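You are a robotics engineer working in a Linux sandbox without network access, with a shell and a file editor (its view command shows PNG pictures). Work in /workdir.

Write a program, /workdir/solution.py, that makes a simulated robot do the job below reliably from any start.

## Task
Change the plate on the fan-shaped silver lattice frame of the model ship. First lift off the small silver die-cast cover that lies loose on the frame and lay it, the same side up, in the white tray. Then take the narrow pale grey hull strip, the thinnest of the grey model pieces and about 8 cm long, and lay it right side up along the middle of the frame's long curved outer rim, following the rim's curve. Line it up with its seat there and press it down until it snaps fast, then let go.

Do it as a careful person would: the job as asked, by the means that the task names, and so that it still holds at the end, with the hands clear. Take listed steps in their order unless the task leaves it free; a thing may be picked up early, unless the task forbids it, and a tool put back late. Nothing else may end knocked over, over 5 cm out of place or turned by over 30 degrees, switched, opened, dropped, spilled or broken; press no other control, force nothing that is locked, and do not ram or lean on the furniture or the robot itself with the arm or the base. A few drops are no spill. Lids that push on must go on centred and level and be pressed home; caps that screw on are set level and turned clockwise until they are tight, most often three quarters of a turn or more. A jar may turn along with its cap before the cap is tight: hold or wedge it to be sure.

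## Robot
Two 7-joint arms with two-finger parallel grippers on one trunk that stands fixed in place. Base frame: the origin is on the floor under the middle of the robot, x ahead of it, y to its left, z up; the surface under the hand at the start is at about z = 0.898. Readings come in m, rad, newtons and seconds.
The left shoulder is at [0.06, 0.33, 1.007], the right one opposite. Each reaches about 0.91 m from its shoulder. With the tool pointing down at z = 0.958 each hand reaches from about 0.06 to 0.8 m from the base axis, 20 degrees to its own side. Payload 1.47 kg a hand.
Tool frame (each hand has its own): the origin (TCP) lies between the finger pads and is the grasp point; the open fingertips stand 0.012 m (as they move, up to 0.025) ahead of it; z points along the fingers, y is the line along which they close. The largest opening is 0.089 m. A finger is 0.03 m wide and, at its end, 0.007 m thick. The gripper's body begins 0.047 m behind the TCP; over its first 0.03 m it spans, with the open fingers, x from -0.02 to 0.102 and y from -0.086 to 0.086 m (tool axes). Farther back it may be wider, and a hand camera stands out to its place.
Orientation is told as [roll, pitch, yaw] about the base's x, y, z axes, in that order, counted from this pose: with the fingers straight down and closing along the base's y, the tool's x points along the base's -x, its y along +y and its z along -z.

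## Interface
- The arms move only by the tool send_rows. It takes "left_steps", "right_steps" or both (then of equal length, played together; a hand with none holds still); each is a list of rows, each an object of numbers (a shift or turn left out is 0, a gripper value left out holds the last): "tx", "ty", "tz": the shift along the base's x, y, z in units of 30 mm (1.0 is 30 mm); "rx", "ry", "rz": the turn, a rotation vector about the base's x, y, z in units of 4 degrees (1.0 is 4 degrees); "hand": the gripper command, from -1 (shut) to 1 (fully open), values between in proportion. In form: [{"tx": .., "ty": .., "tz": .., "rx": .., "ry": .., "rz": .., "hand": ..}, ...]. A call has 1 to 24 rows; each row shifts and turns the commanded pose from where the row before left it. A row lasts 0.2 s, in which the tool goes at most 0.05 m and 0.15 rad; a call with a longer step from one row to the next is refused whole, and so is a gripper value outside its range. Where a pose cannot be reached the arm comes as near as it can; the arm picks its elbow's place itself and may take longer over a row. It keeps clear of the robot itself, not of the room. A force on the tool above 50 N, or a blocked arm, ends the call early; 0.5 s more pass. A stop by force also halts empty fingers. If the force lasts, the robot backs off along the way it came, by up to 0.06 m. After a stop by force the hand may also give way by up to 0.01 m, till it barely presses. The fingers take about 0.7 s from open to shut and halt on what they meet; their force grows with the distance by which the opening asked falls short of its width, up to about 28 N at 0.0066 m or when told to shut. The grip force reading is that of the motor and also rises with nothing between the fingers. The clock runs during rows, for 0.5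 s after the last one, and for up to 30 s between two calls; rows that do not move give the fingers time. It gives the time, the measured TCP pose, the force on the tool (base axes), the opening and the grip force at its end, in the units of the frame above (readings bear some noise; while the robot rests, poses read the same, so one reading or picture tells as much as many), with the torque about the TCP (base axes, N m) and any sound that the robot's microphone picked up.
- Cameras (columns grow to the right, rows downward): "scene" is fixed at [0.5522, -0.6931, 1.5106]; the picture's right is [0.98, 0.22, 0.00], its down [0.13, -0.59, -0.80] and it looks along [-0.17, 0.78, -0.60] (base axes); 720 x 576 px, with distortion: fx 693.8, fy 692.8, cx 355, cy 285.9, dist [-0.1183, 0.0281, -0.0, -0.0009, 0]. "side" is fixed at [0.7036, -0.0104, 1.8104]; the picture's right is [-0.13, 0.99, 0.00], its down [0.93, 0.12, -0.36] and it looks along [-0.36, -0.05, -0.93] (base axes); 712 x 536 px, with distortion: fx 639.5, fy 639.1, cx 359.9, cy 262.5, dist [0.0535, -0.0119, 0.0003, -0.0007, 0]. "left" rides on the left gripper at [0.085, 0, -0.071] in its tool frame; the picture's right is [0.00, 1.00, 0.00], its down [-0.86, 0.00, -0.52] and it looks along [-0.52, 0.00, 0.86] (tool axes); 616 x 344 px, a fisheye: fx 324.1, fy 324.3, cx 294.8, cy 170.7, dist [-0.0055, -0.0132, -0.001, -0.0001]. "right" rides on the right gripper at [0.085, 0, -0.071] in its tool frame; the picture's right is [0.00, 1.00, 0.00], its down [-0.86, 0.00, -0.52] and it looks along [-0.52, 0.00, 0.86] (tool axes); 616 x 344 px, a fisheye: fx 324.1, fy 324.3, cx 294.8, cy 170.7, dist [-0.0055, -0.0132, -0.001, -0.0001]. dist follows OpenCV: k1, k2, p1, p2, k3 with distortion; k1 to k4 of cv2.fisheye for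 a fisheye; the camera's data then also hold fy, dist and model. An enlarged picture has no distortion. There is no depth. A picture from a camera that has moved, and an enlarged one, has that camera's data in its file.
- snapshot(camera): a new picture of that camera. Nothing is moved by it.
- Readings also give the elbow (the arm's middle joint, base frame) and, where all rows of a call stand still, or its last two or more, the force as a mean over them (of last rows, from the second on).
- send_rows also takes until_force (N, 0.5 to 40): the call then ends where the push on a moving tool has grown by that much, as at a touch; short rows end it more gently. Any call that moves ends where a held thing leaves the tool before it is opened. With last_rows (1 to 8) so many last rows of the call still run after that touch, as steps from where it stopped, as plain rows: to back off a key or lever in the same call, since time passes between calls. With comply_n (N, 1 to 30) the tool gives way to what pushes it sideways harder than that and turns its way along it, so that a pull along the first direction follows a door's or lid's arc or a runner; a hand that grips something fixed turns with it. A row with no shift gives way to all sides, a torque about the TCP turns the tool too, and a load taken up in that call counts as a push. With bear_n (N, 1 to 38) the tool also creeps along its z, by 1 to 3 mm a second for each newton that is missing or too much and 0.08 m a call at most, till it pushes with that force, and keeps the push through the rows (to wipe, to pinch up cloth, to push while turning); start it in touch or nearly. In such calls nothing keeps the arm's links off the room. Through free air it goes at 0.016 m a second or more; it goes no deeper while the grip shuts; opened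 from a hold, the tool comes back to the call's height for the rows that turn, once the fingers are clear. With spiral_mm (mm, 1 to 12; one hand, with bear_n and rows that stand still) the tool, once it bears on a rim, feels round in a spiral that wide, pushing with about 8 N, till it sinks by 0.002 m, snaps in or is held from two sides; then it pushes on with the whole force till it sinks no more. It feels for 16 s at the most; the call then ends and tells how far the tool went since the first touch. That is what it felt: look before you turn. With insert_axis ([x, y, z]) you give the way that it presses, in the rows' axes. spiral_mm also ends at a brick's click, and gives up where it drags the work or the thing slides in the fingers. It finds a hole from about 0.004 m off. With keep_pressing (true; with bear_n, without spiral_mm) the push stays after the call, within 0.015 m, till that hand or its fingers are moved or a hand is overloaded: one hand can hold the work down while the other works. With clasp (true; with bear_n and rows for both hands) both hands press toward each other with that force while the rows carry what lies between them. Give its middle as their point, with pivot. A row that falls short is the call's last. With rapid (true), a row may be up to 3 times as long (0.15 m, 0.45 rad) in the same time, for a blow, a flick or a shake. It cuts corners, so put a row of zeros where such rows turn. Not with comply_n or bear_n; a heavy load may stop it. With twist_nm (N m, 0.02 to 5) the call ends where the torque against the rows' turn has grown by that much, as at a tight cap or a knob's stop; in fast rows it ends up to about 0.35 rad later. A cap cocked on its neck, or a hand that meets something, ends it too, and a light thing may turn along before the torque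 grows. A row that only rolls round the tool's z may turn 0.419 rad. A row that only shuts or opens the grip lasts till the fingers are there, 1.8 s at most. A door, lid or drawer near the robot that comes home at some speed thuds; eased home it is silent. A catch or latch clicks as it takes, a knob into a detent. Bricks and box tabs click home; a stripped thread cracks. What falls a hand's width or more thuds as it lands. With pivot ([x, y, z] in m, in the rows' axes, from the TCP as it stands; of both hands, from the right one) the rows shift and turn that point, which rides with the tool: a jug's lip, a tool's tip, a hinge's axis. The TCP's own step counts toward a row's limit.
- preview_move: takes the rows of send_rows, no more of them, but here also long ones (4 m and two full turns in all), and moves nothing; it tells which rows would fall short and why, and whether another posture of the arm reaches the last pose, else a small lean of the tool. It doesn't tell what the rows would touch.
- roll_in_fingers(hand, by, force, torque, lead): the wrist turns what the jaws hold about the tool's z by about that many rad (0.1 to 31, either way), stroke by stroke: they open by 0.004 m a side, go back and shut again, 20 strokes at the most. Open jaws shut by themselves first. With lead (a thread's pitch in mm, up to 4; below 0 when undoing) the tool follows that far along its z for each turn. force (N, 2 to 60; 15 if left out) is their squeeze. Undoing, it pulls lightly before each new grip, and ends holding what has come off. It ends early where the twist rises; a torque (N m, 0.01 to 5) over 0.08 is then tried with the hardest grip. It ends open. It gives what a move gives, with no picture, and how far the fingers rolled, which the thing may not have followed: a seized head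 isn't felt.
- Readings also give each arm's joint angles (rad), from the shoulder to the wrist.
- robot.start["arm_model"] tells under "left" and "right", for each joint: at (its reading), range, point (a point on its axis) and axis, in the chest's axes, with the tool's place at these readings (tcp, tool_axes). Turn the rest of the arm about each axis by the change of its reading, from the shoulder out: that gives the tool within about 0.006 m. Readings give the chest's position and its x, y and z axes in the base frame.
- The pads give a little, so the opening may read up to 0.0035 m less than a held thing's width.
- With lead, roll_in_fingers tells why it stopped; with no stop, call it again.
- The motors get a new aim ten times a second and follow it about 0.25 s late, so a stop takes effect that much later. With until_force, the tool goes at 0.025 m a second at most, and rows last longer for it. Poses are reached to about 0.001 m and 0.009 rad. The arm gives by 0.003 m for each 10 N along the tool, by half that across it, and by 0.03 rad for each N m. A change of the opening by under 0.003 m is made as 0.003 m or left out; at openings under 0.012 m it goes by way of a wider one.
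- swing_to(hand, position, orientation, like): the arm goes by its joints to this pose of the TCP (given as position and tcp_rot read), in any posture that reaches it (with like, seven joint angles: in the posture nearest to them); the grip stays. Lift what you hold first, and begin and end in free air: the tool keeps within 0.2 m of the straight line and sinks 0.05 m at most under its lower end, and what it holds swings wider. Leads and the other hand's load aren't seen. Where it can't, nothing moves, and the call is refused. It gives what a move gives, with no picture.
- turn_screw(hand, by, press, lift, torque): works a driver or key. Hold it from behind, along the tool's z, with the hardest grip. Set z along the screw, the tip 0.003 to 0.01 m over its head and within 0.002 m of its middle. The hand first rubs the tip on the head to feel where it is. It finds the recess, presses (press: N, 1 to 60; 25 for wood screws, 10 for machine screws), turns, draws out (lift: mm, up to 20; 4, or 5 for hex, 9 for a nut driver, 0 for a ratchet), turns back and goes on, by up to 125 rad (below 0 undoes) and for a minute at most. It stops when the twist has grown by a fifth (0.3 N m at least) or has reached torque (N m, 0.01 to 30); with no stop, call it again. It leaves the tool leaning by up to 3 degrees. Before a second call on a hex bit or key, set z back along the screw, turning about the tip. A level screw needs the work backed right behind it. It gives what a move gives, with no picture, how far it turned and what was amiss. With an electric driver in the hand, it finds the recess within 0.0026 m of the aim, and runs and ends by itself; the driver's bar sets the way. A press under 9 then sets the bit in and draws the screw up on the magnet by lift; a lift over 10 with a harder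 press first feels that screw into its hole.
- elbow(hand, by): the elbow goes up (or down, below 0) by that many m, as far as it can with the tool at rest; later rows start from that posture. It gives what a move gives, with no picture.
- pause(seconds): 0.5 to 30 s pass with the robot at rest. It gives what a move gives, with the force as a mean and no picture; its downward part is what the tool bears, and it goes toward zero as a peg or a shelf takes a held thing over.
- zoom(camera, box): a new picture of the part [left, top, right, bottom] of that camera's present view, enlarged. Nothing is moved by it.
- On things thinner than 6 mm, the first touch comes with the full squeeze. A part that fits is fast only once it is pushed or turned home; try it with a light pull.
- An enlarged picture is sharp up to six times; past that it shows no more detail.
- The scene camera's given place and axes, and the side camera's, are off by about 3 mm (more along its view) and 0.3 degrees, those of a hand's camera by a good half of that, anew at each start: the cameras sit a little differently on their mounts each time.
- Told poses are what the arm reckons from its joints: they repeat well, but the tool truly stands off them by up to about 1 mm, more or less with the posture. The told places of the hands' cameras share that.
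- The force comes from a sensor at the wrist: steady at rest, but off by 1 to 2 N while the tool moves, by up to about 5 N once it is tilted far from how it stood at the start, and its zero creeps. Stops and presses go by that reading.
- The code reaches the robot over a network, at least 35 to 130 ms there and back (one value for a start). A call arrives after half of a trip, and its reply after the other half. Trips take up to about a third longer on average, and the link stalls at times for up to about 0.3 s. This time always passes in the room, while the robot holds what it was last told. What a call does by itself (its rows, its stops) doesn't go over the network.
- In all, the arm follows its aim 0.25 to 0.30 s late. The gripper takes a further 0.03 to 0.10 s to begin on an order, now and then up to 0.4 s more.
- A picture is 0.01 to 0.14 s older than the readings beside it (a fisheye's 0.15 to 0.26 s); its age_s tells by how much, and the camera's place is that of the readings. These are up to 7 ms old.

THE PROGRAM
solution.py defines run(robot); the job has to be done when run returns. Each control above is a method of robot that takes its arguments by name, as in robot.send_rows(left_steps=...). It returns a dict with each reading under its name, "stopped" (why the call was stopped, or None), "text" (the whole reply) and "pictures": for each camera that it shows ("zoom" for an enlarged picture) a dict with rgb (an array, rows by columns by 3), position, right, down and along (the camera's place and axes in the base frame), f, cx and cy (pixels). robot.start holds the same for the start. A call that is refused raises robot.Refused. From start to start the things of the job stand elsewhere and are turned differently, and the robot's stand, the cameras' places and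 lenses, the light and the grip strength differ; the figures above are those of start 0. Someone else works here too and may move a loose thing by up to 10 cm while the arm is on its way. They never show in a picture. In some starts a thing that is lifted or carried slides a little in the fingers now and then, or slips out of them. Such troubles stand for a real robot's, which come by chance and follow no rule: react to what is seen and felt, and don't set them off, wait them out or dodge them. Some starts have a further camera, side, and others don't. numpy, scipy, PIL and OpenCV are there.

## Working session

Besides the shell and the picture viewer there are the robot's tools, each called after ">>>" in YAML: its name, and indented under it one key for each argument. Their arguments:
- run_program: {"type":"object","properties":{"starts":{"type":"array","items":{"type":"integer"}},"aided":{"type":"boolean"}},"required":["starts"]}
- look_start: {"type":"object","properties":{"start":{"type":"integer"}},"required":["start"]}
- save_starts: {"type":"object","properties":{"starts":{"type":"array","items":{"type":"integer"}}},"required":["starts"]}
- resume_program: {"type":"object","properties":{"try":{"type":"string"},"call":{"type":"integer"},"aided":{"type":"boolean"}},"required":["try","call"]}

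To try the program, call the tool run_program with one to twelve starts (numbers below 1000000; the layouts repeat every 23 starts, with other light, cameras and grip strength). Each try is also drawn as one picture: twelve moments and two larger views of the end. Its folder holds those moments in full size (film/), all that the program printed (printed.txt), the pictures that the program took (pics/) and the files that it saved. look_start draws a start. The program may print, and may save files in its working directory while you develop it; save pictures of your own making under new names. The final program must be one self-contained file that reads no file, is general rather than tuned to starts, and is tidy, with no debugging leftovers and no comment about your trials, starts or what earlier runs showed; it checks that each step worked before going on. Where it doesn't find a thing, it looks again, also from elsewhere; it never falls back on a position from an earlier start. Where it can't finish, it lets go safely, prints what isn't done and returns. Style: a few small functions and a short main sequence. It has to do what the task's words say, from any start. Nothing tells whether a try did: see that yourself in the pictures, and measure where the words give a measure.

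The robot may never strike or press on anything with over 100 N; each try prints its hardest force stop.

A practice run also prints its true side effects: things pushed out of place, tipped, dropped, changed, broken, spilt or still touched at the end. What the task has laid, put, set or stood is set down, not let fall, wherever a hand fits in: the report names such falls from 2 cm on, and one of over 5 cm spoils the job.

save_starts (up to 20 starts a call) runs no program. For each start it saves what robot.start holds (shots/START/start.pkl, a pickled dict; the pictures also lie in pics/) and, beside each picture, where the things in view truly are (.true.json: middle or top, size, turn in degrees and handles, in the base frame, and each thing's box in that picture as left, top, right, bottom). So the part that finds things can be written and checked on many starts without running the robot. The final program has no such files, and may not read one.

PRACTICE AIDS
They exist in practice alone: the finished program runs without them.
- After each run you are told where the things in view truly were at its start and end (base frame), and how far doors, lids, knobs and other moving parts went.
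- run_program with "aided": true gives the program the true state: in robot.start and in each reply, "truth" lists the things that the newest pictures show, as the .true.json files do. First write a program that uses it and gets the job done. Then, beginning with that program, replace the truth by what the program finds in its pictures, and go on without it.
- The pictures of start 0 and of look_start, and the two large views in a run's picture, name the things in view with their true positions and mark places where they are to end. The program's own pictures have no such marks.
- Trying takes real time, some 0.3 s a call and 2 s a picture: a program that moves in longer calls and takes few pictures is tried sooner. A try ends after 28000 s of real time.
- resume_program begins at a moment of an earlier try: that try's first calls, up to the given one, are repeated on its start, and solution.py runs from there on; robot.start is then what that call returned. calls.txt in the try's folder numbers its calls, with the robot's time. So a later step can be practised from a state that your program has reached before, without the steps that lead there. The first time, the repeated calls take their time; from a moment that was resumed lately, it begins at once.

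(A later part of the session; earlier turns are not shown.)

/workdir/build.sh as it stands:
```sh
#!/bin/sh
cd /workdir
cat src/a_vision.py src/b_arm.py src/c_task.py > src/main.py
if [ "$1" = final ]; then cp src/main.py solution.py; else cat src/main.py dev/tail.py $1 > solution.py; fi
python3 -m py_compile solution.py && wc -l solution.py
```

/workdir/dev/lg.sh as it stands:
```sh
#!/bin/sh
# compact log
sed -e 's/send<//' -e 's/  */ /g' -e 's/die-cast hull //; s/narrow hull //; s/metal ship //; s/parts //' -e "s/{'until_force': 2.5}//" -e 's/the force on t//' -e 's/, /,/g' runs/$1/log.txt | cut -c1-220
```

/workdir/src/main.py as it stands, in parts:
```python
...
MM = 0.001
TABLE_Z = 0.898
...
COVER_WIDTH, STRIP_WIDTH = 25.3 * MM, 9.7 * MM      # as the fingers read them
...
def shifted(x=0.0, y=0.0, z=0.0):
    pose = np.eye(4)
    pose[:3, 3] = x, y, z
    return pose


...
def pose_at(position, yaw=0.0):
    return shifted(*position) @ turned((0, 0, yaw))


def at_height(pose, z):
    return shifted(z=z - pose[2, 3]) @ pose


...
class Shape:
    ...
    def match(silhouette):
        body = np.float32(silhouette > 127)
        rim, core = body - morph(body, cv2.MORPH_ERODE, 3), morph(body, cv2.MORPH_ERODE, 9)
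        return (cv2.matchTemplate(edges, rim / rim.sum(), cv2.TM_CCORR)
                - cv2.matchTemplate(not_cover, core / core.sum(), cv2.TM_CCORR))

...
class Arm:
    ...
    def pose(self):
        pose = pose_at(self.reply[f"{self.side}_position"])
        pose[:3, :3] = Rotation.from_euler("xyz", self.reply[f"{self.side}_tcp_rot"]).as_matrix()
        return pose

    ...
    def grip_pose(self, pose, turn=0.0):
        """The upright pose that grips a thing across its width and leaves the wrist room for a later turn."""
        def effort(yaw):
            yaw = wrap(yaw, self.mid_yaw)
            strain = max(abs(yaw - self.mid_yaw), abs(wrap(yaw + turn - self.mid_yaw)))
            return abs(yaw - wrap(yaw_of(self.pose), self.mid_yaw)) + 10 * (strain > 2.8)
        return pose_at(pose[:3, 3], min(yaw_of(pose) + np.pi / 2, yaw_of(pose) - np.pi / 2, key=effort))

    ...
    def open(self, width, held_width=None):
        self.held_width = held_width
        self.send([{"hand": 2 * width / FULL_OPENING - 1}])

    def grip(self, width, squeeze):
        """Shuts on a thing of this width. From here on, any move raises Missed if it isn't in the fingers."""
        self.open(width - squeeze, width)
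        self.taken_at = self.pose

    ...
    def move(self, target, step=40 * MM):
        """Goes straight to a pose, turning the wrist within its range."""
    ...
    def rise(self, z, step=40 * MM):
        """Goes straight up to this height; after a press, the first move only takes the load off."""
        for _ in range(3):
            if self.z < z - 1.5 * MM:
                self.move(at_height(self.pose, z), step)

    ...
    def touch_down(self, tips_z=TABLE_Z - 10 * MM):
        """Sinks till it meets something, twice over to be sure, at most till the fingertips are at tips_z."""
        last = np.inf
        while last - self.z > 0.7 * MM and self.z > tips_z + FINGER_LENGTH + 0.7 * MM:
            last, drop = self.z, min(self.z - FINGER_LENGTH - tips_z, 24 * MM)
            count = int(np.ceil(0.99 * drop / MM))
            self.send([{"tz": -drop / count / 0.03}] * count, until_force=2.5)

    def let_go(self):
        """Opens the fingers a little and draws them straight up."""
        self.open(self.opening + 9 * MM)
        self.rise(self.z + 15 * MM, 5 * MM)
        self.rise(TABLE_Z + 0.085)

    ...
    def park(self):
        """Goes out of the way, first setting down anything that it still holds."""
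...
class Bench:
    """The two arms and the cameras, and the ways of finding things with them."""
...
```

>>> run_program:
  starts: [1,7,30,47]

```text
start 1: the program ran to its end; ended at 338 s after 267 calls; force stops 0; side effects: none; picture: runs/058_start1/film.png
truly, at the start (base frame, m): die-cast hull cover middle [0.513, -0.051, 0.912], turned -90.0 degrees; parts tray top [0.72, 0.0, 0.903], turned -90.0 degrees; metal ship frame middle [0.482, -0.05, 0.903], turned -90.0 degrees; narrow hull strip middle [0.449, 0.198, 0.899], turned -90.0 degrees; starboard frame screw middle [0.401, -0.094, 0.913], turned to -0.0 degrees (shut 0.0, open 3240.0); phone middle [0.695, 0.293, 0.906], turned -96.0 degrees; tweezers middle [0.696, 0.13, 0.905], turned -21.0 degrees; tweezers leg middle [0.691, 0.138, 0.905], turned to -0.0 degrees (shut 0.0, open 5.0); strip of black tape middle [0.649, -0.161, 0.9], turned -90.0 degrees; cable clip middle [0.657, 0.405, 0.906], turned -62.0 degrees; remote number 9 key middle [0.751, 0.21, 0.917], slid to -0.0 (shut 0.0, open 0.001); remote number 8 key middle [0.754, 0.22, 0.917], slid to -0.0 (shut 0.0, open 0.001); remote number 7 key middle [0.757, 0.231, 0.917], slid to -0.0 (shut 0.0, open 0.001); remote number 6 key middle [0.761, 0.207, 0.917], slid to -0.0 (shut 0.0, open 0.001); remote number 5 key middle [0.764, 0.217, 0.917], slid to -0.0 (shut 0.0, open 0.001); remote number 4 key middle [0.767, 0.227, 0.917], slid to -0.0 (shut 0.0, open 0.001)
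truly, at the end (base frame, m): die-cast hull cover middle [0.72, -0.003, 0.909], turned 89.0 degrees; parts tray top [0.72, 0.0, 0.903], turned -90.0 degrees; metal ship frame middle [0.482, -0.05, 0.903], turned -90.0 degrees; bridge deck middle [0.448, 0.713, 0.907], turned -90.0 degrees; model holder stand middle [0.66, -0.442, 0.93], turned -90.0 degrees; pipette middle [0.643, 0.508, 0.905], turned 8.0 degrees; black pigment tub middle [0.634, -0.589, 0.922], turned -90.0 degrees; white charging plug middle [0.627, 0.569, 0.9], turned 180.0 degrees; cable clip middle [0.657, 0.405, 0.906], turned -62.0 degrees; work light key middle [0.673, 0.543, 0.936], slid to -0.0 (shut 0.0, open 0.001); mixing cup middle [0.681, 0.49, 0.92], turned -50.0 degrees; hand drill grip middle [0.697, -0.441, 0.914], turned -86.0 degrees
truly, parts that move: starboard frame screw turns from 0 (shut) to 3240 (open) degrees: -0 at the start, -0 to -0 on the way, 0 at the end; tweezers leg turns from 0 (shut) to 5 (open) degrees: -0 at the start, -0 to -0 on the way, -0 at the end; remote number 9 key slides from 0 (shut) to 1 (open) mm: -0 at the start, -0 to -0 on the way, -0 at the end; remote number 8 key slides from 0 (shut) to 1 (open) mm: -0 at the start, -0 to -0 on the way, -0 at the end; remote number 7 key slides from 0 (shut) to 1 (open) mm: -0 at the start, -0 to -0 on the way, -0 at the end; remote number 6 key slides from 0 (shut) to 1 (open) mm: -0 at the start, -0 to -0 on the way, -0 at the end; remote number 5 key slides from 0 (shut) to 1 (open) mm: -0 at the start, -0 to -0 on the way, -0 at the end; remote number 4 key slides from 0 (shut) to 1 (open) mm: -0 at the start, -0 to -0 on the way, -0 at the end
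Not done: snapping the strip onto the rim (the strip is nowhere to be seen).
slips 1

start 7: the program ran to its end; ended at 192 s after 164 calls; force stops 0; side effects: cast cover tipped; picture: runs/058_start7/film.png
truly, at the start (base frame, m): die-cast hull cover middle [0.319, -0.151, 0.912], turned -90.0 degrees; parts tray top [0.62, -0.1, 0.903], turned -90.0 degrees; metal ship frame middle [0.288, -0.15, 0.903], turned -90.0 degrees; starboard frame screw middle [0.207, -0.194, 0.913], turned to -0.0 degrees (shut 0.0, open 3240.0); narrow hull strip middle [0.349, 0.098, 0.899], turned -90.0 degrees; strip of black tape middle [0.549, -0.261, 0.9], turned -90.0 degrees; port frame screw middle [0.207, -0.106, 0.913], turned to -0.0 degrees (shut 0.0, open 3240.0); nipper handle middle [0.611, -0.277, 0.904], turned to -0.0 degrees (shut 0.0, open 16.0); computer mouse middle [0.611, -0.387, 0.918], turned -78.0 degrees; tweezers leg middle [0.591, 0.038, 0.905], turned to -0.0 degrees (shut 0.0, open 5.0); tweezers middle [0.596, 0.03, 0.905], turned -21.0 degrees; phone middle [0.595, 0.193, 0.906], turned -96.0 degrees; window insert middle [0.599, -0.452, 0.901], turned -19.0 degrees; sprue nippers middle [0.657, -0.28, 0.904], turned -106.0 degrees; window insert middle [0.609, -0.453, 0.901], turned -7.0 degrees; model holder stand middle [0.56, -0.542, 0.93], turned -90.0 degrees
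truly, at the end (base frame, m): die-cast hull cover middle [0.552, -0.108, 0.917], turned -180.0 degrees; parts tray top [0.648, -0.099, 0.903], turned -91.0 degrees; metal ship frame middle [0.288, -0.15, 0.903], turned -90.0 degrees; bridge deck middle [0.348, 0.613, 0.907], turned -90.0 degrees; white charging plug middle [0.527, 0.469, 0.9], turned 180.0 degrees; work light key middle [0.573, 0.443, 0.936], slid to -0.0 (shut 0.0, open 0.001); model holder stand middle [0.56, -0.542, 0.93], turned -90.0 degrees; pipette middle [0.543, 0.408, 0.905], turned 8.0 degrees; mixing cup middle [0.581, 0.39, 0.92], turned -50.0 degrees; pocket work light middle [0.593, 0.438, 0.915], turned -90.0 degrees; work light dimmer key middle [0.617, 0.443, 0.936], slid to -0.0 (shut 0.0, open 0.001); cable clip middle [0.557, 0.305, 0.906], turned -62.0 degrees; window insert middle [0.599, -0.452, 0.901], turned -19.0 degrees; water bottle cap middle [0.35, 0.81, 1.051], turned -90.0 degrees; hand drill grip middle [0.597, -0.541, 0.914], turned -86.0 degrees; pink sanding stick middle [0.601, -0.485, 0.902], turned -28.0 degrees
truly, parts that move: starboard frame screw turns from 0 (shut) to 3240 (open) degrees: -0 at the start, -0 to -0 on the way, 0 at the end; port frame screw turns from 0 (shut) to 3240 (open) degrees: -0 at the start, -0 to -0 on the way, 0 at the end; nipper handle turns from 0 (shut) to 16 (open) degrees: -0 at the start, -0 to -0 on the way, -0 at the end; tweezers leg turns from 0 (shut) to 5 (open) degrees: -0 at the start, -0 to -0 on the way, -0 at the end; work light key slides from 0 (shut) to 1 (open) mm: -0 at the start, -0 to -0 on the way, -0 at the end; work light dimmer key slides from 0 (shut) to 1 (open) mm: -0 at the start, -0 to -0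 on the way, -0 at the end; remote number 9 key slides from 0 (shut) to 1 (open) mm: -0 at the start, -0 to -0 on the way, -0 at the end; remote number 6 key slides from 0 (shut) to 1 (open) mm: -0 at the start, -0 to -0 on the way, -0 at the end
Not done: laying the cover in the tray and snapping the strip onto the rim (it kept getting away from the fingers).
slips 6

start 30: the program ran to its end; ended at 68 s after 54 calls; force stops 0; side effects: cast cover tipped; picture: runs/058_start30/film.png
truly, at the start (base frame, m): die-cast hull cover middle [0.319, -0.151, 0.912], turned -90.0 degrees; parts tray top [0.62, -0.1, 0.903], turned -90.0 degrees; metal ship frame middle [0.288, -0.15, 0.903], turned -90.0 degrees; starboard frame screw middle [0.207, -0.194, 0.913], turned to -0.0 degrees (shut 0.0, open 3240.0); port frame screw middle [0.207, -0.106, 0.913], turned to -0.0 degrees (shut 0.0, open 3240.0); narrow hull strip middle [0.349, 0.098, 0.899], turned -90.0 degrees; strip of black tape middle [0.549, -0.261, 0.9], turned -90.0 degrees; tweezers middle [0.596, 0.03, 0.905], turned -21.0 degrees; tweezers leg middle [0.591, 0.038, 0.905], turned to -0.0 degrees (shut 0.0, open 5.0); phone middle [0.595, 0.193, 0.906], turned -96.0 degrees; nipper handle middle [0.611, -0.277, 0.904], turned to -0.0 degrees (shut 0.0, open 16.0); remote number 9 key middle [0.651, 0.11, 0.917], slid to -0.0 (shut 0.0, open 0.001); parts tray middle [0.62, -0.1, 0.91], turned -90.0 degrees; remote number 8 key middle [0.654, 0.12, 0.917], slid to -0.0 (shut 0.0, open 0.001); remote number 7 key middle [0.657, 0.131, 0.917], slid to -0.0 (shut 0.0, open 0.001); cable clip middle [0.557, 0.305, 0.906], turned -62.0 degrees
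truly, at the end (base frame, m): die-cast hull cover middle [0.305, -0.167, 0.915], turned -147.0 degrees; parts tray top [0.62, -0.1, 0.903], turned -90.0 degrees; metal ship frame middle [0.288, -0.15, 0.903], turned -90.0 degrees; bridge deck middle [0.348, 0.613, 0.907], turned -90.0 degrees; white charging plug middle [0.527, 0.469, 0.9], turned 180.0 degrees; work light key middle [0.573, 0.443, 0.936], slid to -0.0 (shut 0.0, open 0.001); pipette middle [0.543, 0.408, 0.905], turned 8.0 degrees; model holder stand middle [0.56, -0.542, 0.93], turned -90.0 degrees; mixing cup middle [0.581, 0.39, 0.92], turned -50.0 degrees; pocket work light middle [0.593, 0.438, 0.915], turned -90.0 degrees; cable clip middle [0.557, 0.305, 0.906], turned -62.0 degrees; water bottle cap middle [0.35, 0.81, 1.051], turned -90.0 degrees; small camera middle [0.607, 0.544, 0.922], turned -148.0 degrees; hand drill grip middle [0.597, -0.541, 0.914], turned -86.0 degrees; pink sanding stick middle [0.601, -0.485, 0.902], turned -28.0 degrees; computer mouse middle [0.611, -0.387, 0.918], turned -78.0 degrees
truly, parts that move: starboard frame screw turns from 0 (shut) to 3240 (open) degrees: -0 at the start, -0 to -0 on the way, 0 at the end; port frame screw turns from 0 (shut) to 3240 (open) degrees: -0 at the start, -0 to -0 on the way, 0 at the end; tweezers leg turns from 0 (shut) to 5 (open) degrees: -0 at the start, -0 to -0 on the way, -0 at the end; nipper handle turns from 0 (shut) to 16 (open) degrees: -0 at the start, -0 to -0 on the way, -0 at the end; remote number 9 key slides from 0 (shut) to 1 (open) mm: -0 at the start, -0 to -0 on the way, -0 at the end; remote number 8 key slides from 0 (shut) to 1 (open) mm: -0 at the start, -0 to -0 on the way, -0 at the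 end; remote number 7 key slides from 0 (shut) to 1 (open) mm: -0 at the start, -0 to -0 on the way, -0 at the end; work light key slides from 0 (shut) to 1 (open) mm: -0 at the start, -0 to -0 on the way, -0 at the end
Not done: laying the cover in the tray and snapping the strip onto the rim (the cover is nowhere to be seen).
slips 2

start 47: the program ran to its end; ended at 118 s after 76 calls; force stops 0; side effects: none; picture: runs/058_start47/film.png
truly, at the start (base frame, m): die-cast hull cover middle [0.513, -0.051, 0.912], turned -90.0 degrees; parts tray top [0.72, 0.0, 0.903], turned -90.0 degrees; metal ship frame middle [0.482, -0.05, 0.903], turned -90.0 degrees; narrow hull strip middle [0.449, 0.198, 0.899], turned -90.0 degrees; strip of black tape middle [0.649, -0.161, 0.9], turned -90.0 degrees; tweezers middle [0.696, 0.13, 0.905], turned -21.0 degrees; tweezers leg middle [0.691, 0.138, 0.905], turned to -0.0 degrees (shut 0.0, open 5.0); phone middle [0.695, 0.293, 0.906], turned -96.0 degrees; nipper handle middle [0.711, -0.177, 0.904], turned to -0.0 degrees (shut 0.0, open 16.0); parts tray middle [0.72, 0.0, 0.91], turned -90.0 degrees; remote number 9 key middle [0.751, 0.21, 0.917], slid to -0.0 (shut 0.0, open 0.001); computer mouse middle [0.711, -0.287, 0.918], turned -78.0 degrees; remote number 8 key middle [0.754, 0.22, 0.917], slid to -0.0 (shut 0.0, open 0.001); cable clip middle [0.657, 0.405, 0.906], turned -62.0 degrees; measuring cup middle [0.764, 0.16, 0.916], turned -90.0 degrees
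truly, at the end (base frame, m): die-cast hull cover middle [0.721, -0.008, 0.909], turned 89.0 degrees; parts tray top [0.72, 0.0, 0.903], turned -90.0 degrees; metal ship frame middle [0.482, -0.05, 0.903], turned -90.0 degrees; model holder stand middle [0.66, -0.442, 0.93], turned -90.0 degrees; pipette middle [0.643, 0.508, 0.905], turned 8.0 degrees; black pigment tub middle [0.634, -0.589, 0.922], turned -90.0 degrees; white charging plug middle [0.627, 0.569, 0.9], turned 180.0 degrees; cable clip middle [0.657, 0.405, 0.906], turned -62.0 degrees; work light key middle [0.673, 0.543, 0.936], slid to -0.0 (shut 0.0, open 0.001); mixing cup middle [0.681, 0.49, 0.92], turned -50.0 degrees; starboard frame screw middle [0.401, -0.094, 0.913], turned to 0.0 degrees (shut 0.0, open 3240.0); hand drill grip middle [0.697, -0.441, 0.914], turned -86.0 degrees
truly, parts that move: tweezers leg turns from 0 (shut) to 5 (open) degrees: -0 at the start, -0 to -0 on the way, -0 at the end; nipper handle turns from 0 (shut) to 16 (open) degrees: -0 at the start, -0 to -0 on the way, -0 at the end; remote number 9 key slides from 0 (shut) to 1 (open) mm: -0 at the start, -0 to -0 on the way, -0 at the end; remote number 8 key slides from 0 (shut) to 1 (open) mm: -0 at the start, -0 to -0 on the way, -0 at the end; work light key slides from 0 (shut) to 1 (open) mm: -0 at the start, -0 to -0 on the way, -0 at the end; port frame screw turns from 0 (shut) to 3240 (open) degrees: -0 at the start, -0 to -0 on the way, 0 at the end; starboard frame screw turns from 0 (shut) to 3240 (open) degrees: -0 at the start, -0 to -0 on the way, 0 at the end; torch button slides from 0 (shut) to 2 (open) mm: -0 at the start, -0 to -0 on the way, -0 at the end
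slips 0
```

```bash
cd /workdir; sh dev/lg.sh 058_start1 | grep -v -E "snapshot|zoom|fit frame|find frame|findb|find strip" | awk '/findZ/{sc=$(NF-1); if(sc+0>b+0){b=sc; l=$0}; z=1; next} {if(z){print l; z=0; b=0}; print}' | cut -c1-150 | sed -n '30,85p'
```

```text
 25 48.9 R touch_down n=21  p=[714.1,-4.1,933.9] rot=[-13.2,-6.7,90.8] F=[0.0,-0.4,0.8] op=25.2 g=28 STOP  
 26 49.9 R open n=1 p=[714.1,-4.2,934.4] rot=[-13.2,-6.7,90.8] F=[0.4,-0.3,1.3] op=34.0 g=0 
 27 51.3 R follow n=4 p=[713.7,-4.3,949.0] rot=[-13.3,-6.8,90.8] F=[0.2,-0.2,0.1] op=34.0 g=0 
 28 52.2 R follow n=1 p=[713.9,-4.7,983.4] rot=[-13.4,-6.8,90.8] F=[-0.2,-0.1,0.4] op=34.0 g=0 
 find tray (724.7 1.6 922.7 | -0.20 -0.01 -0.14) 0.68 0.33
 find tray (698.9 3.3 921.7 | 0.14 0.04 179.49) 0.48 0.39
 33 54.5 R follow n=2 p=[714.1,-4.1,1047.6] rot=[-13.5,-6.8,90.8] F=[0.2,-0.2,-0.2] op=34.0 g=0 
 34 59.9 R follow n=24 p=[456.9,-301.4,1126.5] rot=[4.4,2.5,-89.8] F=[-0.2,-0.1,0.0] op=34.0 g=0 
 35 63.0 R follow n=12 p=[329.0,-450.8,1166.5] rot=[0.2,0.1,-0.1] F=[-0.1,-0.5,0.1] op=34.0 g=0 
 36 63.8 L open n=1 p=[329.6,449.9,1168.1] rot=[0.0,0.1,0.0] F=[0.2,-0.4,0.2] op=88.7 g=0 
 37 67.4 L follow n=15 p=[679.4,13.8,1063.1] rot=[-12.9,6.0,88.5] F=[0.1,0.1,0.2] op=88.7 g=0 
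 fit tray (724.7 1.6 922.7 | 0.00 0.00 -0.14) -> (720.1 -1.6 921.6 | -0.01 -0.02 -0.11) 0.98
 find_cover (717.9 -3.7 914.0 | 0.00 0.00 180.00) ['0.84@718,-4','0.57@776,46','0.56@776,20']
 findZ strip (455.5 202.1 901.4 | -0.05 -2.28 -0.19) 0.94 0.00
 43 77.2 L open n=1 p=[679.3,13.4,1063.2] rot=[-13.0,6.2,88.3] F=[0.0,-0.2,0.3] op=23.5 g=0 
 44 79.6 L follow n=8 p=[454.5,202.1,955.4] rot=[0.0,0.0,89.8] F=[0.4,-0.1,0.2] op=23.5 g=0 
 findZ strip (449.2 202.1 899.7 | 0.15 -1.56 -0.11) 0.92 0.00
 47 81.6 L follow n=2 p=[447.3,202.2,943.4] rot=[0.2,0.0,90.2] F=[0.0,-0.2,0.0] op=23.5 g=0 
 48 86.8 L touch_down n=24  p=[447.9,202.0,922.4] rot=[0.2,0.0,90.2] F=[0.4,-0.4,-0.2] op=23.5 g=0 STOP  
 49 88.0 L touch_down n=10  p=[448.1,202.0,922.4] rot=[0.2,0.0,90.2] F=[-0.1,-0.6,-0.1] op=23.5 g=0 STOP  
 50 88.8 L pick_strip n=1 p=[448.4,202.0,922.4] rot=[0.1,0.0,90.2] F=[-0.8,-0.1,2.3] op=23.5 g=0 
 51 90.0 L open n=1 p=[447.5,202.2,922.6] rot=[0.1,0.0,90.2] F=[-0.4,-0.2,3.0] op=9.5 g=18 
 52 91.6 L follow n=5 p=[448.2,202.2,941.2] rot=[0.0,0.0,90.2] F=[0.3,-0.6,0.3] op=9.5 g=19 
 53 94.9 L follow n=14 p=[528.6,-43.3,942.5] rot=[0.3,-0.1,90.3] F=[0.4,0.2,0.2] op=5.4 g=0 STOP the held thing left the tool; the commanded pose is n
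 54 95.9 L open n=1 p=[528.6,-43.0,942.3] rot=[0.3,0.0,90.3] F=[0.0,0.0,0.0] op=15.0 g=0 
 55 97.3 L follow n=4 p=[528.5,-42.9,958.3] rot=[0.3,0.0,90.3] F=[0.5,0.0,-0.4] op=15.0 g=0 
 56 98.2 L follow n=1 p=[528.3,-42.3,982.1] rot=[0.3,0.0,90.3] F=[0.4,-0.6,0.4] op=15.0 g=0 
 57 99.6 L open n=1 p=[528.0,-43.1,982.6] rot=[0.3,0.0,90.3] F=[0.2,-0.1,-0.1] op=88.4 g=0 
 58 100.4 L follow n=1 p=[529.0,-42.9,1017.6] rot=[-0.1,0.1,90.3] F=[0.4,-0.3,-0.4] op=88.4 g=0 
 findZb UPT (508.6 41.3 901.4 | 0.26 4.22 8.09) 0.75 0.08
 64 109.3 L open n=1 p=[528.9,-42.8,1017.3] rot=[-0.1,0.1,90.3] F=[0.3,0.0,-0.1] op=24.5 g=0 
 65 110.6 L follow n=3 p=[507.6,40.8,956.3] rot=[0.1,-0.2,98.0] F=[0.0,-0.5,-0.2] op=24.5 g=0 
 findZ strip (481.0 3.0 900.0 | -4.20 -16.49 -71.89) 0.47 0.42
 68 112.4 L open n=1 p=[507.8,40.9,956.2] rot=[0.1,-0.1,98.1] F=[0.0,-0.1,-0.6] op=33.7 g=0 
 69 113.8 L follow n=4 p=[508.5,41.2,972.0] rot=[0.1,-0.1,98.0] F=[0.0,0.2,0.1] op=33.7 g=0 
 70 114.6 L follow n=1 p=[508.0,41.2,982.6] rot=[0.1,-0.1,98.0] F=[-0.1,0.1,-0.4] op=33.7 g=0 
 71 115.8 L open n=1 p=[508.1,41.2,982.6] rot=[0.1,-0.1,98.0] F=[0.0,-0.2,-0.3] op=88.7 g=0 
 72 116.7 L follow n=1 p=[508.1,40.8,1018.3] rot=[0.0,-0.1,98.0] F=[0.1,-0.4,0.1] op=88.7 g=0 
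 findZ strip (622.6 70.1 901.6 | 15.14 21.80 21.78) 0.53 0.52
 83 128.9 L follow n=1 p=[507.7,40.1,1047.4] rot=[0.1,-0.1,98.0] F=[0.4,-0.2,-0.1] op=88.7 g=0 
 84 132.4 L follow n=13 p=[330.4,449.7,1168.2] rot=[-0.2,-0.2,0.2] F=[0.4,-0.4,0.1] op=88.7 g=0 
 findZ UPT (622.1 77.1 900.7 | -14.53 -21.74 -158.57) 0.59 0.57
 95 143.8 L follow n=11 p=[400.2,51.5,1117.9] rot=[0.1,0.4,0.1] F=[0.6,0.4,-0.2] op=88.7 g=0 
 findZb UPT (512.2 50.1 901.6 | 0.11 -9.40 8.34) 0.70 0.00
103 152.0 L open n=1 p=[399.5,51.4,1118.0] rot=[-0.1,0.3,-0.1] F=[0.3,0.0,-0.5] op=24.1 g=0 
104 155.4 L follow n=13 p=[512.5,49.2,954.8] rot=[0.3,0.0,98.3] F=[-0.5,-0.1,-0.6] op=24.1 g=0 
 findZ UPT (486.5 7.7 898.6 | -0.60 14.01 105.41) 0.49 0.38
107 157.3 L open n=1 p=[512.9,49.8,955.1] rot=[0.2,0.1,98.3] F=[0.0,0.0,-0.3] op=32.6 g=0 
108 158.8 L follow n=4 p=[512.7,49.8,971.0] rot=[0.2,0.1,98.3] F=[0.3,-0.3,-0.4] op=32.6 g=0 
109 159.6 L follow n=1 p=[512.5,50.0,982.5] rot=[0.2,0.1,98.3] F=[0.5,-0.2,-0.4] op=32.6 g=0 
110 160.8 L open n=1 p=[512.5,49.9,982.4] rot=[0.2,0.1,98.3] F=[0.3,-0.1,-0.3] op=88.4 g=0 
111 161.6 L follow n=1 p=[512.6,51.1,1019.1] rot=[0.1,0.2,98.3] F=[0.0,0.4,0.0] op=88.4 g=0 
 findZ UPT (622.3 -236.7 900.4 | -3.84 -24.32 -174.17) 0.56 0.46
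122 173.4 L follow n=1 p=[512.3,50.1,1047.2] rot=[0.2,0.1,98.3] F=[0.5,-0.1,0.0] op=88.4 g=0 
123 176.9 L follow n=13 p=[330.4,450.7,1168.2] rot=[-0.3,-0.3,0.1] F=[0.4,-0.2,0.1] op=88.4 g=0 
 findZ UPT (622.1 202.1 900.7 | -15.51 -21.18 -157.12) 0.59 0.55
```

```bash
cd /workdir && sh dev/lg.sh 058_start30 | grep -v -E "snapshot|zoom|fit tray|find frame|find tray" | cut -c1-170 | head -56
```

```text
 1 6.2 L follow n=9 p=[330.1,449.7,1167.9] rot=[-0.1,0.1,-0.1] F=[0.3,-0.4,0.0] op=88.8 g=0 
 2 7.1 R open n=1 p=[334.6,-203.0,1136.6] rot=[0.0,0.0,0.0] F=[0.1,0.1,0.1] op=88.8 g=0 
 3 10.1 R follow n=12 p=[312.3,-146.3,1057.5] rot=[-0.2,-0.1,-89.9] F=[0.2,0.2,0.1] op=88.8 g=0 
 find_cover (319.0 -151.1 914.0 | 0.00 0.00 4.00) ['0.95@319,-151','0.53@187,-61','0.48@204,-66']
 5 11.6 R open n=1 p=[312.3,-146.3,1057.8] rot=[-0.2,-0.1,-90.2] F=[0.0,0.1,0.0] op=42.4 g=0 
 6 12.6 R follow n=2 p=[318.7,-151.7,988.1] rot=[0.3,0.0,-85.7] F=[0.3,0.2,0.0] op=42.4 g=0 
 find_cover (320.0 -153.1 914.0 | 0.00 0.00 0.00) ['0.95@320,-153','0.56@194,-72','0.49@250,-111']
 8 13.7 R follow n=1 p=[319.9,-152.9,968.7] rot=[0.0,0.3,-90.0] F=[-0.1,0.1,0.1] op=42.4 g=0 
 9 14.7 R follow n=2 p=[320.0,-152.7,949.2] rot=[-0.2,-0.1,-89.9] F=[0.1,0.3,0.1] op=42.4 g=0 
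 10 19.4 R touch_down n=24  p=[320.4,-152.6,930.9] rot=[-0.2,-0.1,-89.9] F=[0.1,0.0,0.3] op=42.4 g=0 STOP  
 11 20.5 R touch_down n=18  p=[320.7,-152.5,931.0] rot=[-0.2,-0.1,-89.9] F=[0.0,0.1,0.4] op=42.4 g=0 STOP  
 12 21.4 R follow n=1 p=[320.2,-152.9,934.0] rot=[-0.2,-0.1,-89.9] F=[0.1,0.1,0.0] op=42.4 g=0 
 13 22.6 R open n=1 p=[320.3,-152.8,934.1] rot=[-0.2,-0.1,-89.9] F=[0.1,-0.1,0.2] op=25.2 g=24 
 14 24.1 R follow n=4 p=[320.3,-152.4,961.4] rot=[-0.2,-0.1,-89.9] F=[0.0,0.2,-0.2] op=0.0 g=18 STOP the held thing left the tool; the commanded pose is now the measured 
 15 25.1 R open n=1 p=[320.3,-152.3,961.3] rot=[-0.2,-0.1,-89.9] F=[-0.1,0.1,-0.2] op=10.0 g=0 
 16 26.5 R follow n=4 p=[320.4,-152.1,976.8] rot=[-0.2,-0.1,-89.9] F=[0.1,0.3,0.1] op=10.0 g=0 
 17 27.3 R follow n=1 p=[320.1,-152.3,983.0] rot=[-0.2,-0.1,-89.9] F=[-0.2,0.1,-0.2] op=10.0 g=0 
 22 30.2 R open n=1 p=[320.1,-152.3,982.9] rot=[-0.2,-0.1,-89.9] F=[-0.1,0.1,-0.3] op=88.8 g=0 
 23 31.3 R follow n=2 p=[319.8,-152.5,1058.3] rot=[0.1,0.2,-89.9] F=[0.1,0.3,-0.2] op=88.8 g=0 
 find_cover (316.6 -154.3 914.0 | 0.00 0.00 0.00) ['0.96@317,-154','0.55@246,-112','0.49@195,-67']
 25 32.8 R open n=1 p=[319.8,-152.5,1058.2] rot=[0.0,0.1,-89.9] F=[0.1,0.2,-0.1] op=42.4 g=0 
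 26 33.8 R follow n=2 p=[317.4,-154.6,987.4] rot=[0.0,0.0,-89.9] F=[0.1,0.0,0.0] op=42.4 g=0 
 find_cover (317.6 -153.3 914.0 | 0.00 0.00 0.00) ['0.93@318,-153','0.58@198,-275','0.52@207,-66']
 28 34.9 R follow n=1 p=[316.9,-152.6,969.2] rot=[0.0,0.1,-89.9] F=[0.1,0.0,0.1] op=42.4 g=0 
 29 36.1 R follow n=3 p=[317.5,-154.0,949.5] rot=[0.0,0.1,-89.9] F=[-0.1,-0.1,0.0] op=42.4 g=0 
 30 40.8 R touch_down n=24  p=[318.3,-153.6,930.9] rot=[0.0,0.1,-89.9] F=[0.0,0.0,0.4] op=42.4 g=0 STOP  
 31 42.0 R touch_down n=18  p=[318.5,-153.6,930.9] rot=[0.0,0.1,-89.9] F=[-0.2,0.0,0.2] op=42.4 g=0 STOP  
 32 42.9 R follow n=1 p=[318.1,-153.7,934.0] rot=[0.0,0.1,-89.9] F=[0.1,0.0,0.0] op=42.4 g=0 
 33 44.1 R open n=1 p=[318.0,-153.7,933.9] rot=[0.0,0.1,-90.3] F=[0.2,0.2,0.1] op=25.2 g=24 
 34 45.5 R follow n=4 p=[317.5,-153.7,961.9] rot=[-0.1,-0.2,-90.4] F=[0.1,0.1,-0.6] op=25.2 g=24 
 35 48.5 R follow n=12 p=[317.2,-153.1,961.3] rot=[0.2,-0.1,-179.9] F=[0.1,0.1,0.0] op=0.0 g=19 STOP the held thing left the tool; the commanded pose is now the measured 
 36 49.5 R open n=1 p=[317.3,-153.2,961.6] rot=[0.2,-0.1,-179.8] F=[0.1,0.2,0.0] op=10.0 g=0 
 37 50.9 R follow n=4 p=[317.4,-153.5,976.7] rot=[0.2,0.0,-179.9] F=[0.2,0.0,-0.1] op=10.0 g=0 
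 38 51.8 R follow n=1 p=[316.9,-153.7,982.5] rot=[0.2,-0.1,-179.9] F=[0.1,0.0,0.0] op=10.0 g=0 
 43 54.4 R open n=1 p=[317.1,-153.5,982.4] rot=[0.2,-0.1,-179.9] F=[0.2,0.0,-0.1] op=88.8 g=0 
 44 55.4 R follow n=2 p=[317.7,-153.7,1058.4] rot=[0.2,0.0,-179.9] F=[0.2,0.0,-0.1] op=88.8 g=0 
 find_cover None ['0.44@234,-60','0.44@298,-168','0.43@259,-88']
 46 56.8 R follow n=2 p=[396.6,-153.4,1057.1] rot=[-0.2,0.1,-179.8] F=[0.0,0.2,-0.4] op=88.8 g=0 
 find_cover None ['0.49@305,-129','0.46@311,-118','0.45@263,-145']
 48 58.6 R follow n=4 p=[236.1,-153.7,1058.1] rot=[0.0,-0.1,-179.9] F=[0.1,0.1,0.1] op=88.8 g=0 
 find_cover None ['0.45@208,-153','0.45@139,-250','0.42@200,-183']
 50 60.2 R follow n=3 p=[318.3,-73.3,1058.2] rot=[0.0,-0.3,-179.9] F=[0.1,0.1,-0.2] op=88.8 g=0 
 find_cover None ['0.47@297,-172','0.42@195,-167','0.40@205,-149']
 52 62.1 R follow n=5 p=[315.6,-234.6,1058.4] rot=[0.1,0.3,-179.9] F=[0.1,0.1,0.0] op=88.8 g=0 
 find_cover None ['0.63@393,-162','0.56@391,-180','0.49@262,-258']
Not done: laying the cover in the tray and snapping the strip onto the rim (the cover is nowhere to be seen).
 54 67.5 R follow n=23 p=[329.8,-450.3,1169.2] rot=[0.1,0.0,-0.2] F=[0.2,0.2,-0.1] op=88.8 g=0 
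```

```bash
cd /workdir && ls runs/058_start1/pics | grep png | sed -n '14,28p' | tr '\n' ' '; ls runs/058_start30/pics | grep png | tail -6 | tr '\n' ' '; sh dev/lg.sh 058_start7 | grep -E "left the tool|find_cover|open n=1.*g=[12]" | cut -c1-125 | sed 's/F=[^ ]* //; s/STOP the held thing/S/'; ls runs/058_start7/pics | grep png | tail -4
```

```text
050_right.png 051_side.png 052_zoom.png 056_left.png 057_zoom.png 074_scene.png 075_right.png 076_left.png 077_side.png 078_zoom.png 082_left.png 083_zoom.png 090_scene.png 091_right.png 092_left.png 049_side.png 052_right.png 054_right.png 057_right.png 059_right.png 062_right.png  find_cover (321.3 -150.5 914.0 | 0.00 0.00 0.00) ['0.94@321,-150','0.53@188,-68','0.47@245,-107']
 find_cover (320.8 -152.5 914.0 | 0.00 0.00 0.00) ['0.91@321,-152','0.57@297,-103','0.52@199,-274']
 13 22.6 R open n=1 p=[320.5,-152.6,934.1] rot=[0.5,0.3,-90.0] op=25.2 g=28 
 14 24.0 R follow n=4 p=[320.2,-153.0,961.6] rot=[0.6,0.3,-90.0] op=0.0 g=23 S left the too
 find_cover (319.6 -150.3 914.0 | 0.00 0.00 -4.00) ['0.94@320,-150','0.56@246,-110','0.55@198,-68']
 find_cover (320.6 -153.8 914.0 | 0.00 0.00 -4.00) ['0.91@321,-154','0.55@186,-268','0.52@216,-53']
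 33 43.8 R open n=1 p=[320.9,-153.7,933.5] rot=[0.4,-0.1,-94.4] op=25.2 g=28 
 34 45.2 R follow n=4 p=[320.6,-154.1,961.2] rot=[0.5,-0.1,-94.4] op=0.0 g=21 S left the t
 find_cover (322.5 -155.6 914.0 | 0.00 0.00 -8.00) ['0.93@323,-156','0.55@248,-109','0.50@204,-60']
 find_cover (323.5 -154.6 914.0 | 0.00 0.00 -4.00) ['0.92@324,-155','0.58@250,-110','0.55@211,-48']
 53 65.0 R open n=1 p=[323.5,-155.1,933.9] rot=[0.1,0.3,-93.8] op=25.2 g=28 
 55 68.4 R follow n=11 p=[324.0,-154.9,961.1] rot=[0.0,-0.2,-155.0] op=0.0 g=23 S left the
 find_cover (324.9 -156.6 914.0 | 0.00 0.00 -56.00) ['0.91@325,-157','0.50@254,-145','0.47@253,-112']
 find_cover (319.9 -158.6 914.0 | 0.00 0.00 -52.00) ['0.90@320,-159','0.52@273,-120','0.48@194,-271']
 74 88.1 R open n=1 p=[319.7,-158.1,933.6] rot=[0.1,-0.2,-142.2] op=25.2 g=28 
 75 89.7 R follow n=4 p=[320.2,-158.3,960.9] rot=[0.1,-0.1,-142.2] op=0.0 g=14 S left the t
 find_cover (322.3 -157.7 914.0 | 0.00 0.00 -44.00) ['0.91@322,-158','0.54@250,-111','0.48@196,-179']
 find_cover (321.8 -159.7 914.0 | 0.00 0.00 -44.00) ['0.90@322,-160','0.59@331,-58','0.58@338,-68']
 94 109.0 R open n=1 p=[322.4,-159.2,933.9] rot=[0.3,0.2,-134.0] op=25.2 g=27 
 97 114.6 R follow n=13 p=[534.2,-116.5,960.7] rot=[0.1,-0.1,-179.8] op=0.0 g=14 S left th
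 find_cover (491.7 -121.9 914.0 | 0.00 0.00 -92.00) ['0.99@492,-122','0.56@525,-167','0.55@525,-74']
 find_cover (491.2 -122.4 914.0 | 0.00 0.00 -92.00) ['0.93@491,-122','0.61@433,-97','0.60@413,-115']
117 137.9 R open n=1 p=[491.5,-122.6,924.6] rot=[-0.4,0.0,178.4] op=24.8 g=28 
120 141.6 R follow n=5 p=[597.6,-108.2,951.6] rot=[0.1,-0.2,180.0] op=11.2 g=0 S left the 
 find_cover (701.4 -116.4 914.0 | 0.00 0.00 180.00) ['0.80@715,-199','0.80@703,-146','0.78@701,-116']
 find_cover None ['0.63@705,-217','0.58@591,-91','0.58@590,-124']
 find_cover (718.8 -195.5 914.0 | 0.00 0.00 -96.00) ['0.77@719,-195','0.73@713,-221','0.57@696,-218']
 find_cover (713.8 -199.0 914.0 | 0.00 0.00 -96.00) ['0.79@714,-199','0.66@711,-224','0.58@813,-311']
157 182.1 R open n=1 p=[713.4,-199.1,946.7] rot=[0.3,-0.1,-6.5] op=0.0 g=21 
164_left.png
165_side.png
168_right.png
171_right.png
```

```bash
cd /workdir && cat > dev/slides.py <<'EOF'
import re,glob,numpy as np,sys
from scipy.spatial.transform import Rotation as R
for f in sorted(glob.glob('/workdir/runs/*/log.txt')):
    L=open(f).read().splitlines()
    if not any('TRUE' in l for l in L): continue
    T={}; held=None; out=[]; i=0; recs=[]
    for l in L:
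        m=re.match(r'\s*TRUE (.*?) \(\[(.*?)\], (.*?), (.*?)\)',l)
        if m and m[1]!='parts tray':
            T[m[1].split()[-1]]=np.array(eval(m[2]))*1000
            if recs: recs[-1]['T']=dict(T)
            continue
        m=re.match(r'\s*(\d+) +([\d.]+) ([LR]) (\S+) .*p=(\[.*?\]) rot=(\[.*?\]).* op=([\d.]+) g=(\d+)(.*)',l)
        if m: recs.append(dict(n=int(m[1]),t=float(m[2]),w=m[4],p=np.array(eval(m[5])),r=R.from_euler('xyz',eval(m[6]),degrees=True),op=float(m[7]),g=int(m[8]),rest=m[9],T=dict(T)))
    for r in recs:
        if r['w'].startswith('open'):
            if held: out.append(held['s']+'%.0fs'%(r['t']-held['t']))
            held=None
            k='cover' if 23<r['op']<27 else 'strip' if 7<r['op']<11 else None
            if k and r['g']>10 and k in r['T']:
                held=dict(k=k,rel=r['r'].inv().apply(r['T'][k]-r['p']),t=r['t'],s=k[0]+('P' if abs(r['r'].as_euler('xyz')[1])>1 else '')+':',op=r['op'])
        elif held:
            rel=r['r'].inv().apply(r['T'][held['k']]-r['p']); d=rel-held['rel']
            if abs(r['op']-held['op'])>2: out.append(held['s']+'LOST@%.0f'%(r['t']-held['t'])); held=None
            elif np.linalg.norm(d)>2.5 and 'P' not in held['s']: held['s']+='slide%s@%.0f '%(np.round(d).astype(int).tolist(),r['t']-held['t']); held['rel']=rel
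    s=' | '.join(out).replace(', ',',')
    if 'LOST' in s or 'slide' in s: print(f.split('/')[-2],s[:420])
EOF
python3 dev/slides.py | grep -v -E "^0(55|56|57)" | cut -c1-330
```

```text
(no output)
```

```bash
cd /workdir && grep -m3 -A1 "g=2[0-9]" runs/040_start32/log.txt | cut -c1-200; grep -m4 TRUE runs/040_start32/log.txt; python3 - <<'EOF'
s=open('/workdir/dev/slides.py').read()
s=s.replace("r['w'].startswith('open')","'open' in r['w']")
open('/workdir/dev/slides.py','w').write(s)
EOF
python3 dev/slides.py | grep -v -E "^0(55|56|57)" | cut -c1-330
```

```text
 13  23.8 R send<open n=1  p=[481.0, -103.7, 933.7] rot=[0.4, -0.1, -89.8] F=[0.2, -0.1, 0.0] op=25.2 g=28  
      TRUE die-cast hull cover ([0.481, -0.101, 0.912], -91.0, 0)
 14  25.2 R send<move n=4  p=[481.2, -103.9, 961.3] rot=[0.3, -0.1, -89.8] F=[-0.1, 0.2, -0.6] op=25.2 g=28  
      TRUE die-cast hull cover ([0.481, -0.101, 0.94], -91.0, 0)
 15  28.2 R send<move n=12  p=[481.3, -103.9, 961.1] rot=[-0.1, 0.1, -0.2] F=[0.0, 0.1, -0.5] op=25.2 g=28  
      TRUE die-cast hull cover ([0.479, -0.104, 0.94], -1.0, 1)
      TRUE die-cast hull cover ([0.48, -0.101, 0.912], -90.0, 0)
      TRUE parts tray ([0.67, -0.05], -90.0)
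      TRUE metal ship frame ([0.449, -0.1, 0.903], -90.0, 0)
      TRUE narrow hull strip ([0.399, 0.148, 0.899], -90.0, 0)
015_start1 c:15s | c:slide[2,0,-1]@8 16s | c:LOST@1
015_start3 c:17s | c:LOST@2
016_start6 c:LOST@3
016_start7 c:LOST@2 | c:LOST@4 | c:13s
019_start1 c:21s | s:118s | s:LOST@5 | s:LOST@8 | s:111s
019_start8 c:slide[-2,-1,-1]@10 28s | s:13s
024_start1 s:LOST@7 | s:13s
025_start1 c:30s | s:64s | s:LOST@3
025_start4 c:21s | s:43s | s:49s | s:48s | s:slide[1,2,2]@20 47s | s:49s | s:LOST@29
027_start1 c:LOST@1 | c:slide[6,1,-26]@2 LOST@2 | c:LOST@2 | c:21s | s:22s
027_start3 c:LOST@6 | c:19s | s:24s
033_start24 c:LOST@2 | c:21s | s:LOST@8 | s:LOST@4 | s:LOST@15
033_start27 c:LOST@4 | c:20s | s:13s
033_start30 c:LOST@6 | c:LOST@4 | c:16s | s:LOST@3 | s:10s
040_start24 c:slide[-3,1,-21]@1 LOST@2 | c:LOST@4 | c:LOST@2 | c:LOST@1 | c:slide[-2,0,-2]@6 slide[-2,-1,0]@18 20s | s:LOST@5
040_start31 c:LOST@4 | c:slide[-4,-1,-2]@8 18s | s:11s
040_start32 c:slide[1,1,-3]@10 slide[-1,-1,3]@18 20s | s:12s
040_start33 c:slide[1,1,-3]@7 18s | s:12s
040_start34 c:21s | s:LOST@4 | s:LOST@6
043_start32 sP:5s | s:LOST@4 | sP:5s | s:slide[-1,6,-19]@2 3s | s:11s | sP:6s
044_start32 sP:10s | sP:LOST@5 | sP:9s | sP:LOST@4 | sP:9s | sP:9s
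045_start32 sP:6s | sP:LOST@2 | sP:LOST@2 | sP:4s | sP:2s | sP:LOST@1 | sP:LOST@2 | sP:4s
046_start32 sP:7s | sP:4s | sP:LOST@4
047_start32 s:slide[1,0,-6]@9 LOST@17 | s:LOST@9
049_start32 s:9s | sP:LOST@12 | s:LOST@2 | s:LOST@4 | s:9s | sP:11s | s:LOST@3 | s:13s
050_start0 s:10s | sP:11s | s:9s | sP:12s | s:15s | sP:10s | s:15s | sP:10s | s:10s | sP:10s | s:9s | sP:LOST@9 | s:10s | sP:10s | s:15s | sP:10s | s:10s | sP:12s | s:9s | sP:10s
050_start7 s:LOST@3 | s:10s | sP:LOST@9 | s:10s | sP:10s | s:LOST@8
051_start46 c:21s | s:LOST@6 | s:12s | s:9s | s:13s | s:LOST@5 | s:1s | s:17s | s:7s | s:slide[1,0,3]@13 15s | s:8s | s:13s | s:7s
051_start48 c:LOST@1 | c:LOST@1 | c:LOST@5 | c:LOST@4 | c:18s | s:7s | s:LOST@6 | s:16s | s:6s | s:13s | s:9s | s:15s | s:6s | s:LOST@5 | s:8s | s:LOST@5 | s:6s
051_start51 c:slide[0,-3,0]@18 20s | s:8s | s:15s | s:6s | s:5s | s:1s
054_start51 s:15s | s:12s | sP:10s | s:13s | sP:10s | s:13s | sP:10s | s:14s | sP:10s | s:14s | sP:LOST@8
```

```bash
cd /workdir && cat > dev/x_deep.py <<'EOF'

def _run(robot):
    bench=Bench(robot); arm=bench.arms[1]; bench.arms[0].park()
    c,yaw,tilt=_SEEN['die-cast hull cover']; spot=pose_at(c,np.radians(yaw+90))@shifted(y=22*MM)
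    for k in range(8):
        c,yaw,tilt=_SEEN['die-cast hull cover']
        if tilt>10: break
        hand=arm.grip_pose(pose_at(c,np.radians(yaw+90))@shifted(y=22*MM))
        arm.open(36*MM); arm.move(at_height(hand,TABLE_Z+0.06)); arm.move(at_height(hand,TABLE_Z+0.047)); arm.touch_down(); depth=arm.z; arm.rise(arm.z+2.5*MM)
        try:
            arm.grip(COVER_WIDTH,COVER_WIDTH); t0=arm.reply['clock']; rel=lambda: np.round((np.array(_SEEN['die-cast hull cover'][0])-arm.pose[:3,3])*1000).tolist()+[_SEEN['die-cast hull cover'][2]]
            notes=[rel()]
            arm.rise(arm.z+14*MM,8*MM); notes.append(rel())
            for s in (1,-1)*3:
                arm.move(shifted(x=s*30*MM)@arm.pose,10*MM); notes.append(rel())
            arm.move(at_height(hand,arm.z)); arm.touch_down(); res='held'
        except Missed: res='LOST %.1f'%(arm.reply['clock']-t0)
        arm.let_go()
        print('##',k,'%.1f'%(depth*1000),res,[n for i,n in enumerate(notes) if i==0 or np.abs(np.subtract(n,notes[i-1])).max()>1.5],_SEEN['die-cast hull cover'])
EOF
./build.sh dev/x_deep.py
```

```text
846 solution.py
```

>>> run_program:
  starts: [7]
  aided: true

```text
start 7: the program ran to its end; ended at 160 s after 110 calls; force stops 0; side effects: none; picture: runs/059_start7/film.png
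truly, at the start (base frame, m): die-cast hull cover middle [0.319, -0.151, 0.912], turned -90.0 degrees; parts tray top [0.62, -0.1, 0.903], turned -90.0 degrees; metal ship frame middle [0.288, -0.15, 0.903], turned -90.0 degrees; starboard frame screw middle [0.207, -0.194, 0.913], turned to -0.0 degrees (shut 0.0, open 3240.0); narrow hull strip middle [0.349, 0.098, 0.899], turned -90.0 degrees; strip of black tape middle [0.549, -0.261, 0.9], turned -90.0 degrees; port frame screw middle [0.207, -0.106, 0.913], turned to -0.0 degrees (shut 0.0, open 3240.0); nipper handle middle [0.611, -0.277, 0.904], turned to -0.0 degrees (shut 0.0, open 16.0); computer mouse middle [0.611, -0.387, 0.918], turned -78.0 degrees; tweezers leg middle [0.591, 0.038, 0.905], turned to -0.0 degrees (shut 0.0, open 5.0); tweezers middle [0.596, 0.03, 0.905], turned -21.0 degrees; phone middle [0.595, 0.193, 0.906], turned -96.0 degrees; window insert middle [0.599, -0.452, 0.901], turned -19.0 degrees; sprue nippers middle [0.657, -0.28, 0.904], turned -106.0 degrees; window insert middle [0.609, -0.453, 0.901], turned -7.0 degrees; model holder stand middle [0.56, -0.542, 0.93], turned -90.0 degrees
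truly, at the end (base frame, m): die-cast hull cover middle [0.342, -0.164, 0.91], turned -104.0 degrees; parts tray top [0.62, -0.1, 0.903], turned -90.0 degrees; metal ship frame middle [0.288, -0.15, 0.903], turned -90.0 degrees; port frame screw middle [0.207, -0.106, 0.913], turned to 0.0 degrees (shut 0.0, open 3240.0); starboard frame screw middle [0.207, -0.194, 0.913], turned to 0.0 degrees (shut 0.0, open 3240.0); narrow hull strip middle [0.349, 0.098, 0.899], turned -90.0 degrees; strip of black tape middle [0.549, -0.261, 0.9], turned -90.0 degrees; parts tray middle [0.62, -0.1, 0.91], turned -90.0 degrees; bridge deck middle [0.348, 0.613, 0.907], turned -90.0 degrees; tweezers middle [0.596, 0.03, 0.905], turned -21.0 degrees; tweezers leg middle [0.591, 0.038, 0.905], turned to -0.0 degrees (shut 0.0, open 5.0); nipper handle middle [0.611, -0.277, 0.904], turned to -0.0 degrees (shut 0.0, open 16.0); white charging plug middle [0.527, 0.469, 0.9], turned 180.0 degrees; work light key middle [0.573, 0.443, 0.936], slid to -0.0 (shut 0.0, open 0.001); pipette middle [0.543, 0.408, 0.905], turned 8.0 degrees; mixing cup middle [0.581, 0.39, 0.92], turned -50.0 degrees
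truly, parts that move: starboard frame screw turns from 0 (shut) to 3240 (open) degrees: -0 at the start, -0 to -0 on the way, 0 at the end; port frame screw turns from 0 (shut) to 3240 (open) degrees: -0 at the start, -0 to -0 on the way, 0 at the end; nipper handle turns from 0 (shut) to 16 (open) degrees: -0 at the start, -0 to -0 on the way, -0 at the end; tweezers leg turns from 0 (shut) to 5 (open) degrees: -0 at the start, -0 to -0 on the way, -0 at the end; work light key slides from 0 (shut) to 1 (open) mm: -0 at the start, -0 to -0 on the way, -0 at the end; work light dimmer key slides from 0 (shut) to 1 (open) mm: -0 at the start, -0 to -0 on the way, -0 at the end
slips 2
```

```bash
cd /workdir && grep -h "##" runs/059_start7/log.txt | sed 's/, /,/g; s/\.0\b//g' | cut -c1-200
```

```text
## 0 921.9 held [[0,-22,-12,0]] ([0.319,-0.151,0.912],-92,0)
## 1 922.1 held [[-1,-23,-12,0],[0,-23,-11,0]] ([0.319,-0.152,0.912],-94,0)
## 2 931.4 LOST 8 [[-1,-23,-21,0]] ([0.33,-0.154,0.912],-96,0)
## 3 931.2 held [[-3,-23,-21,0]] ([0.33,-0.155,0.912],-98,0)
## 4 930.9 held [[-3,-22,-21,0]] ([0.331,-0.155,0.912],-100,0)
## 5 931.3 LOST 3.9 [[-4,-21,-21,0]] ([0.342,-0.164,0.91],-104,11)
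```

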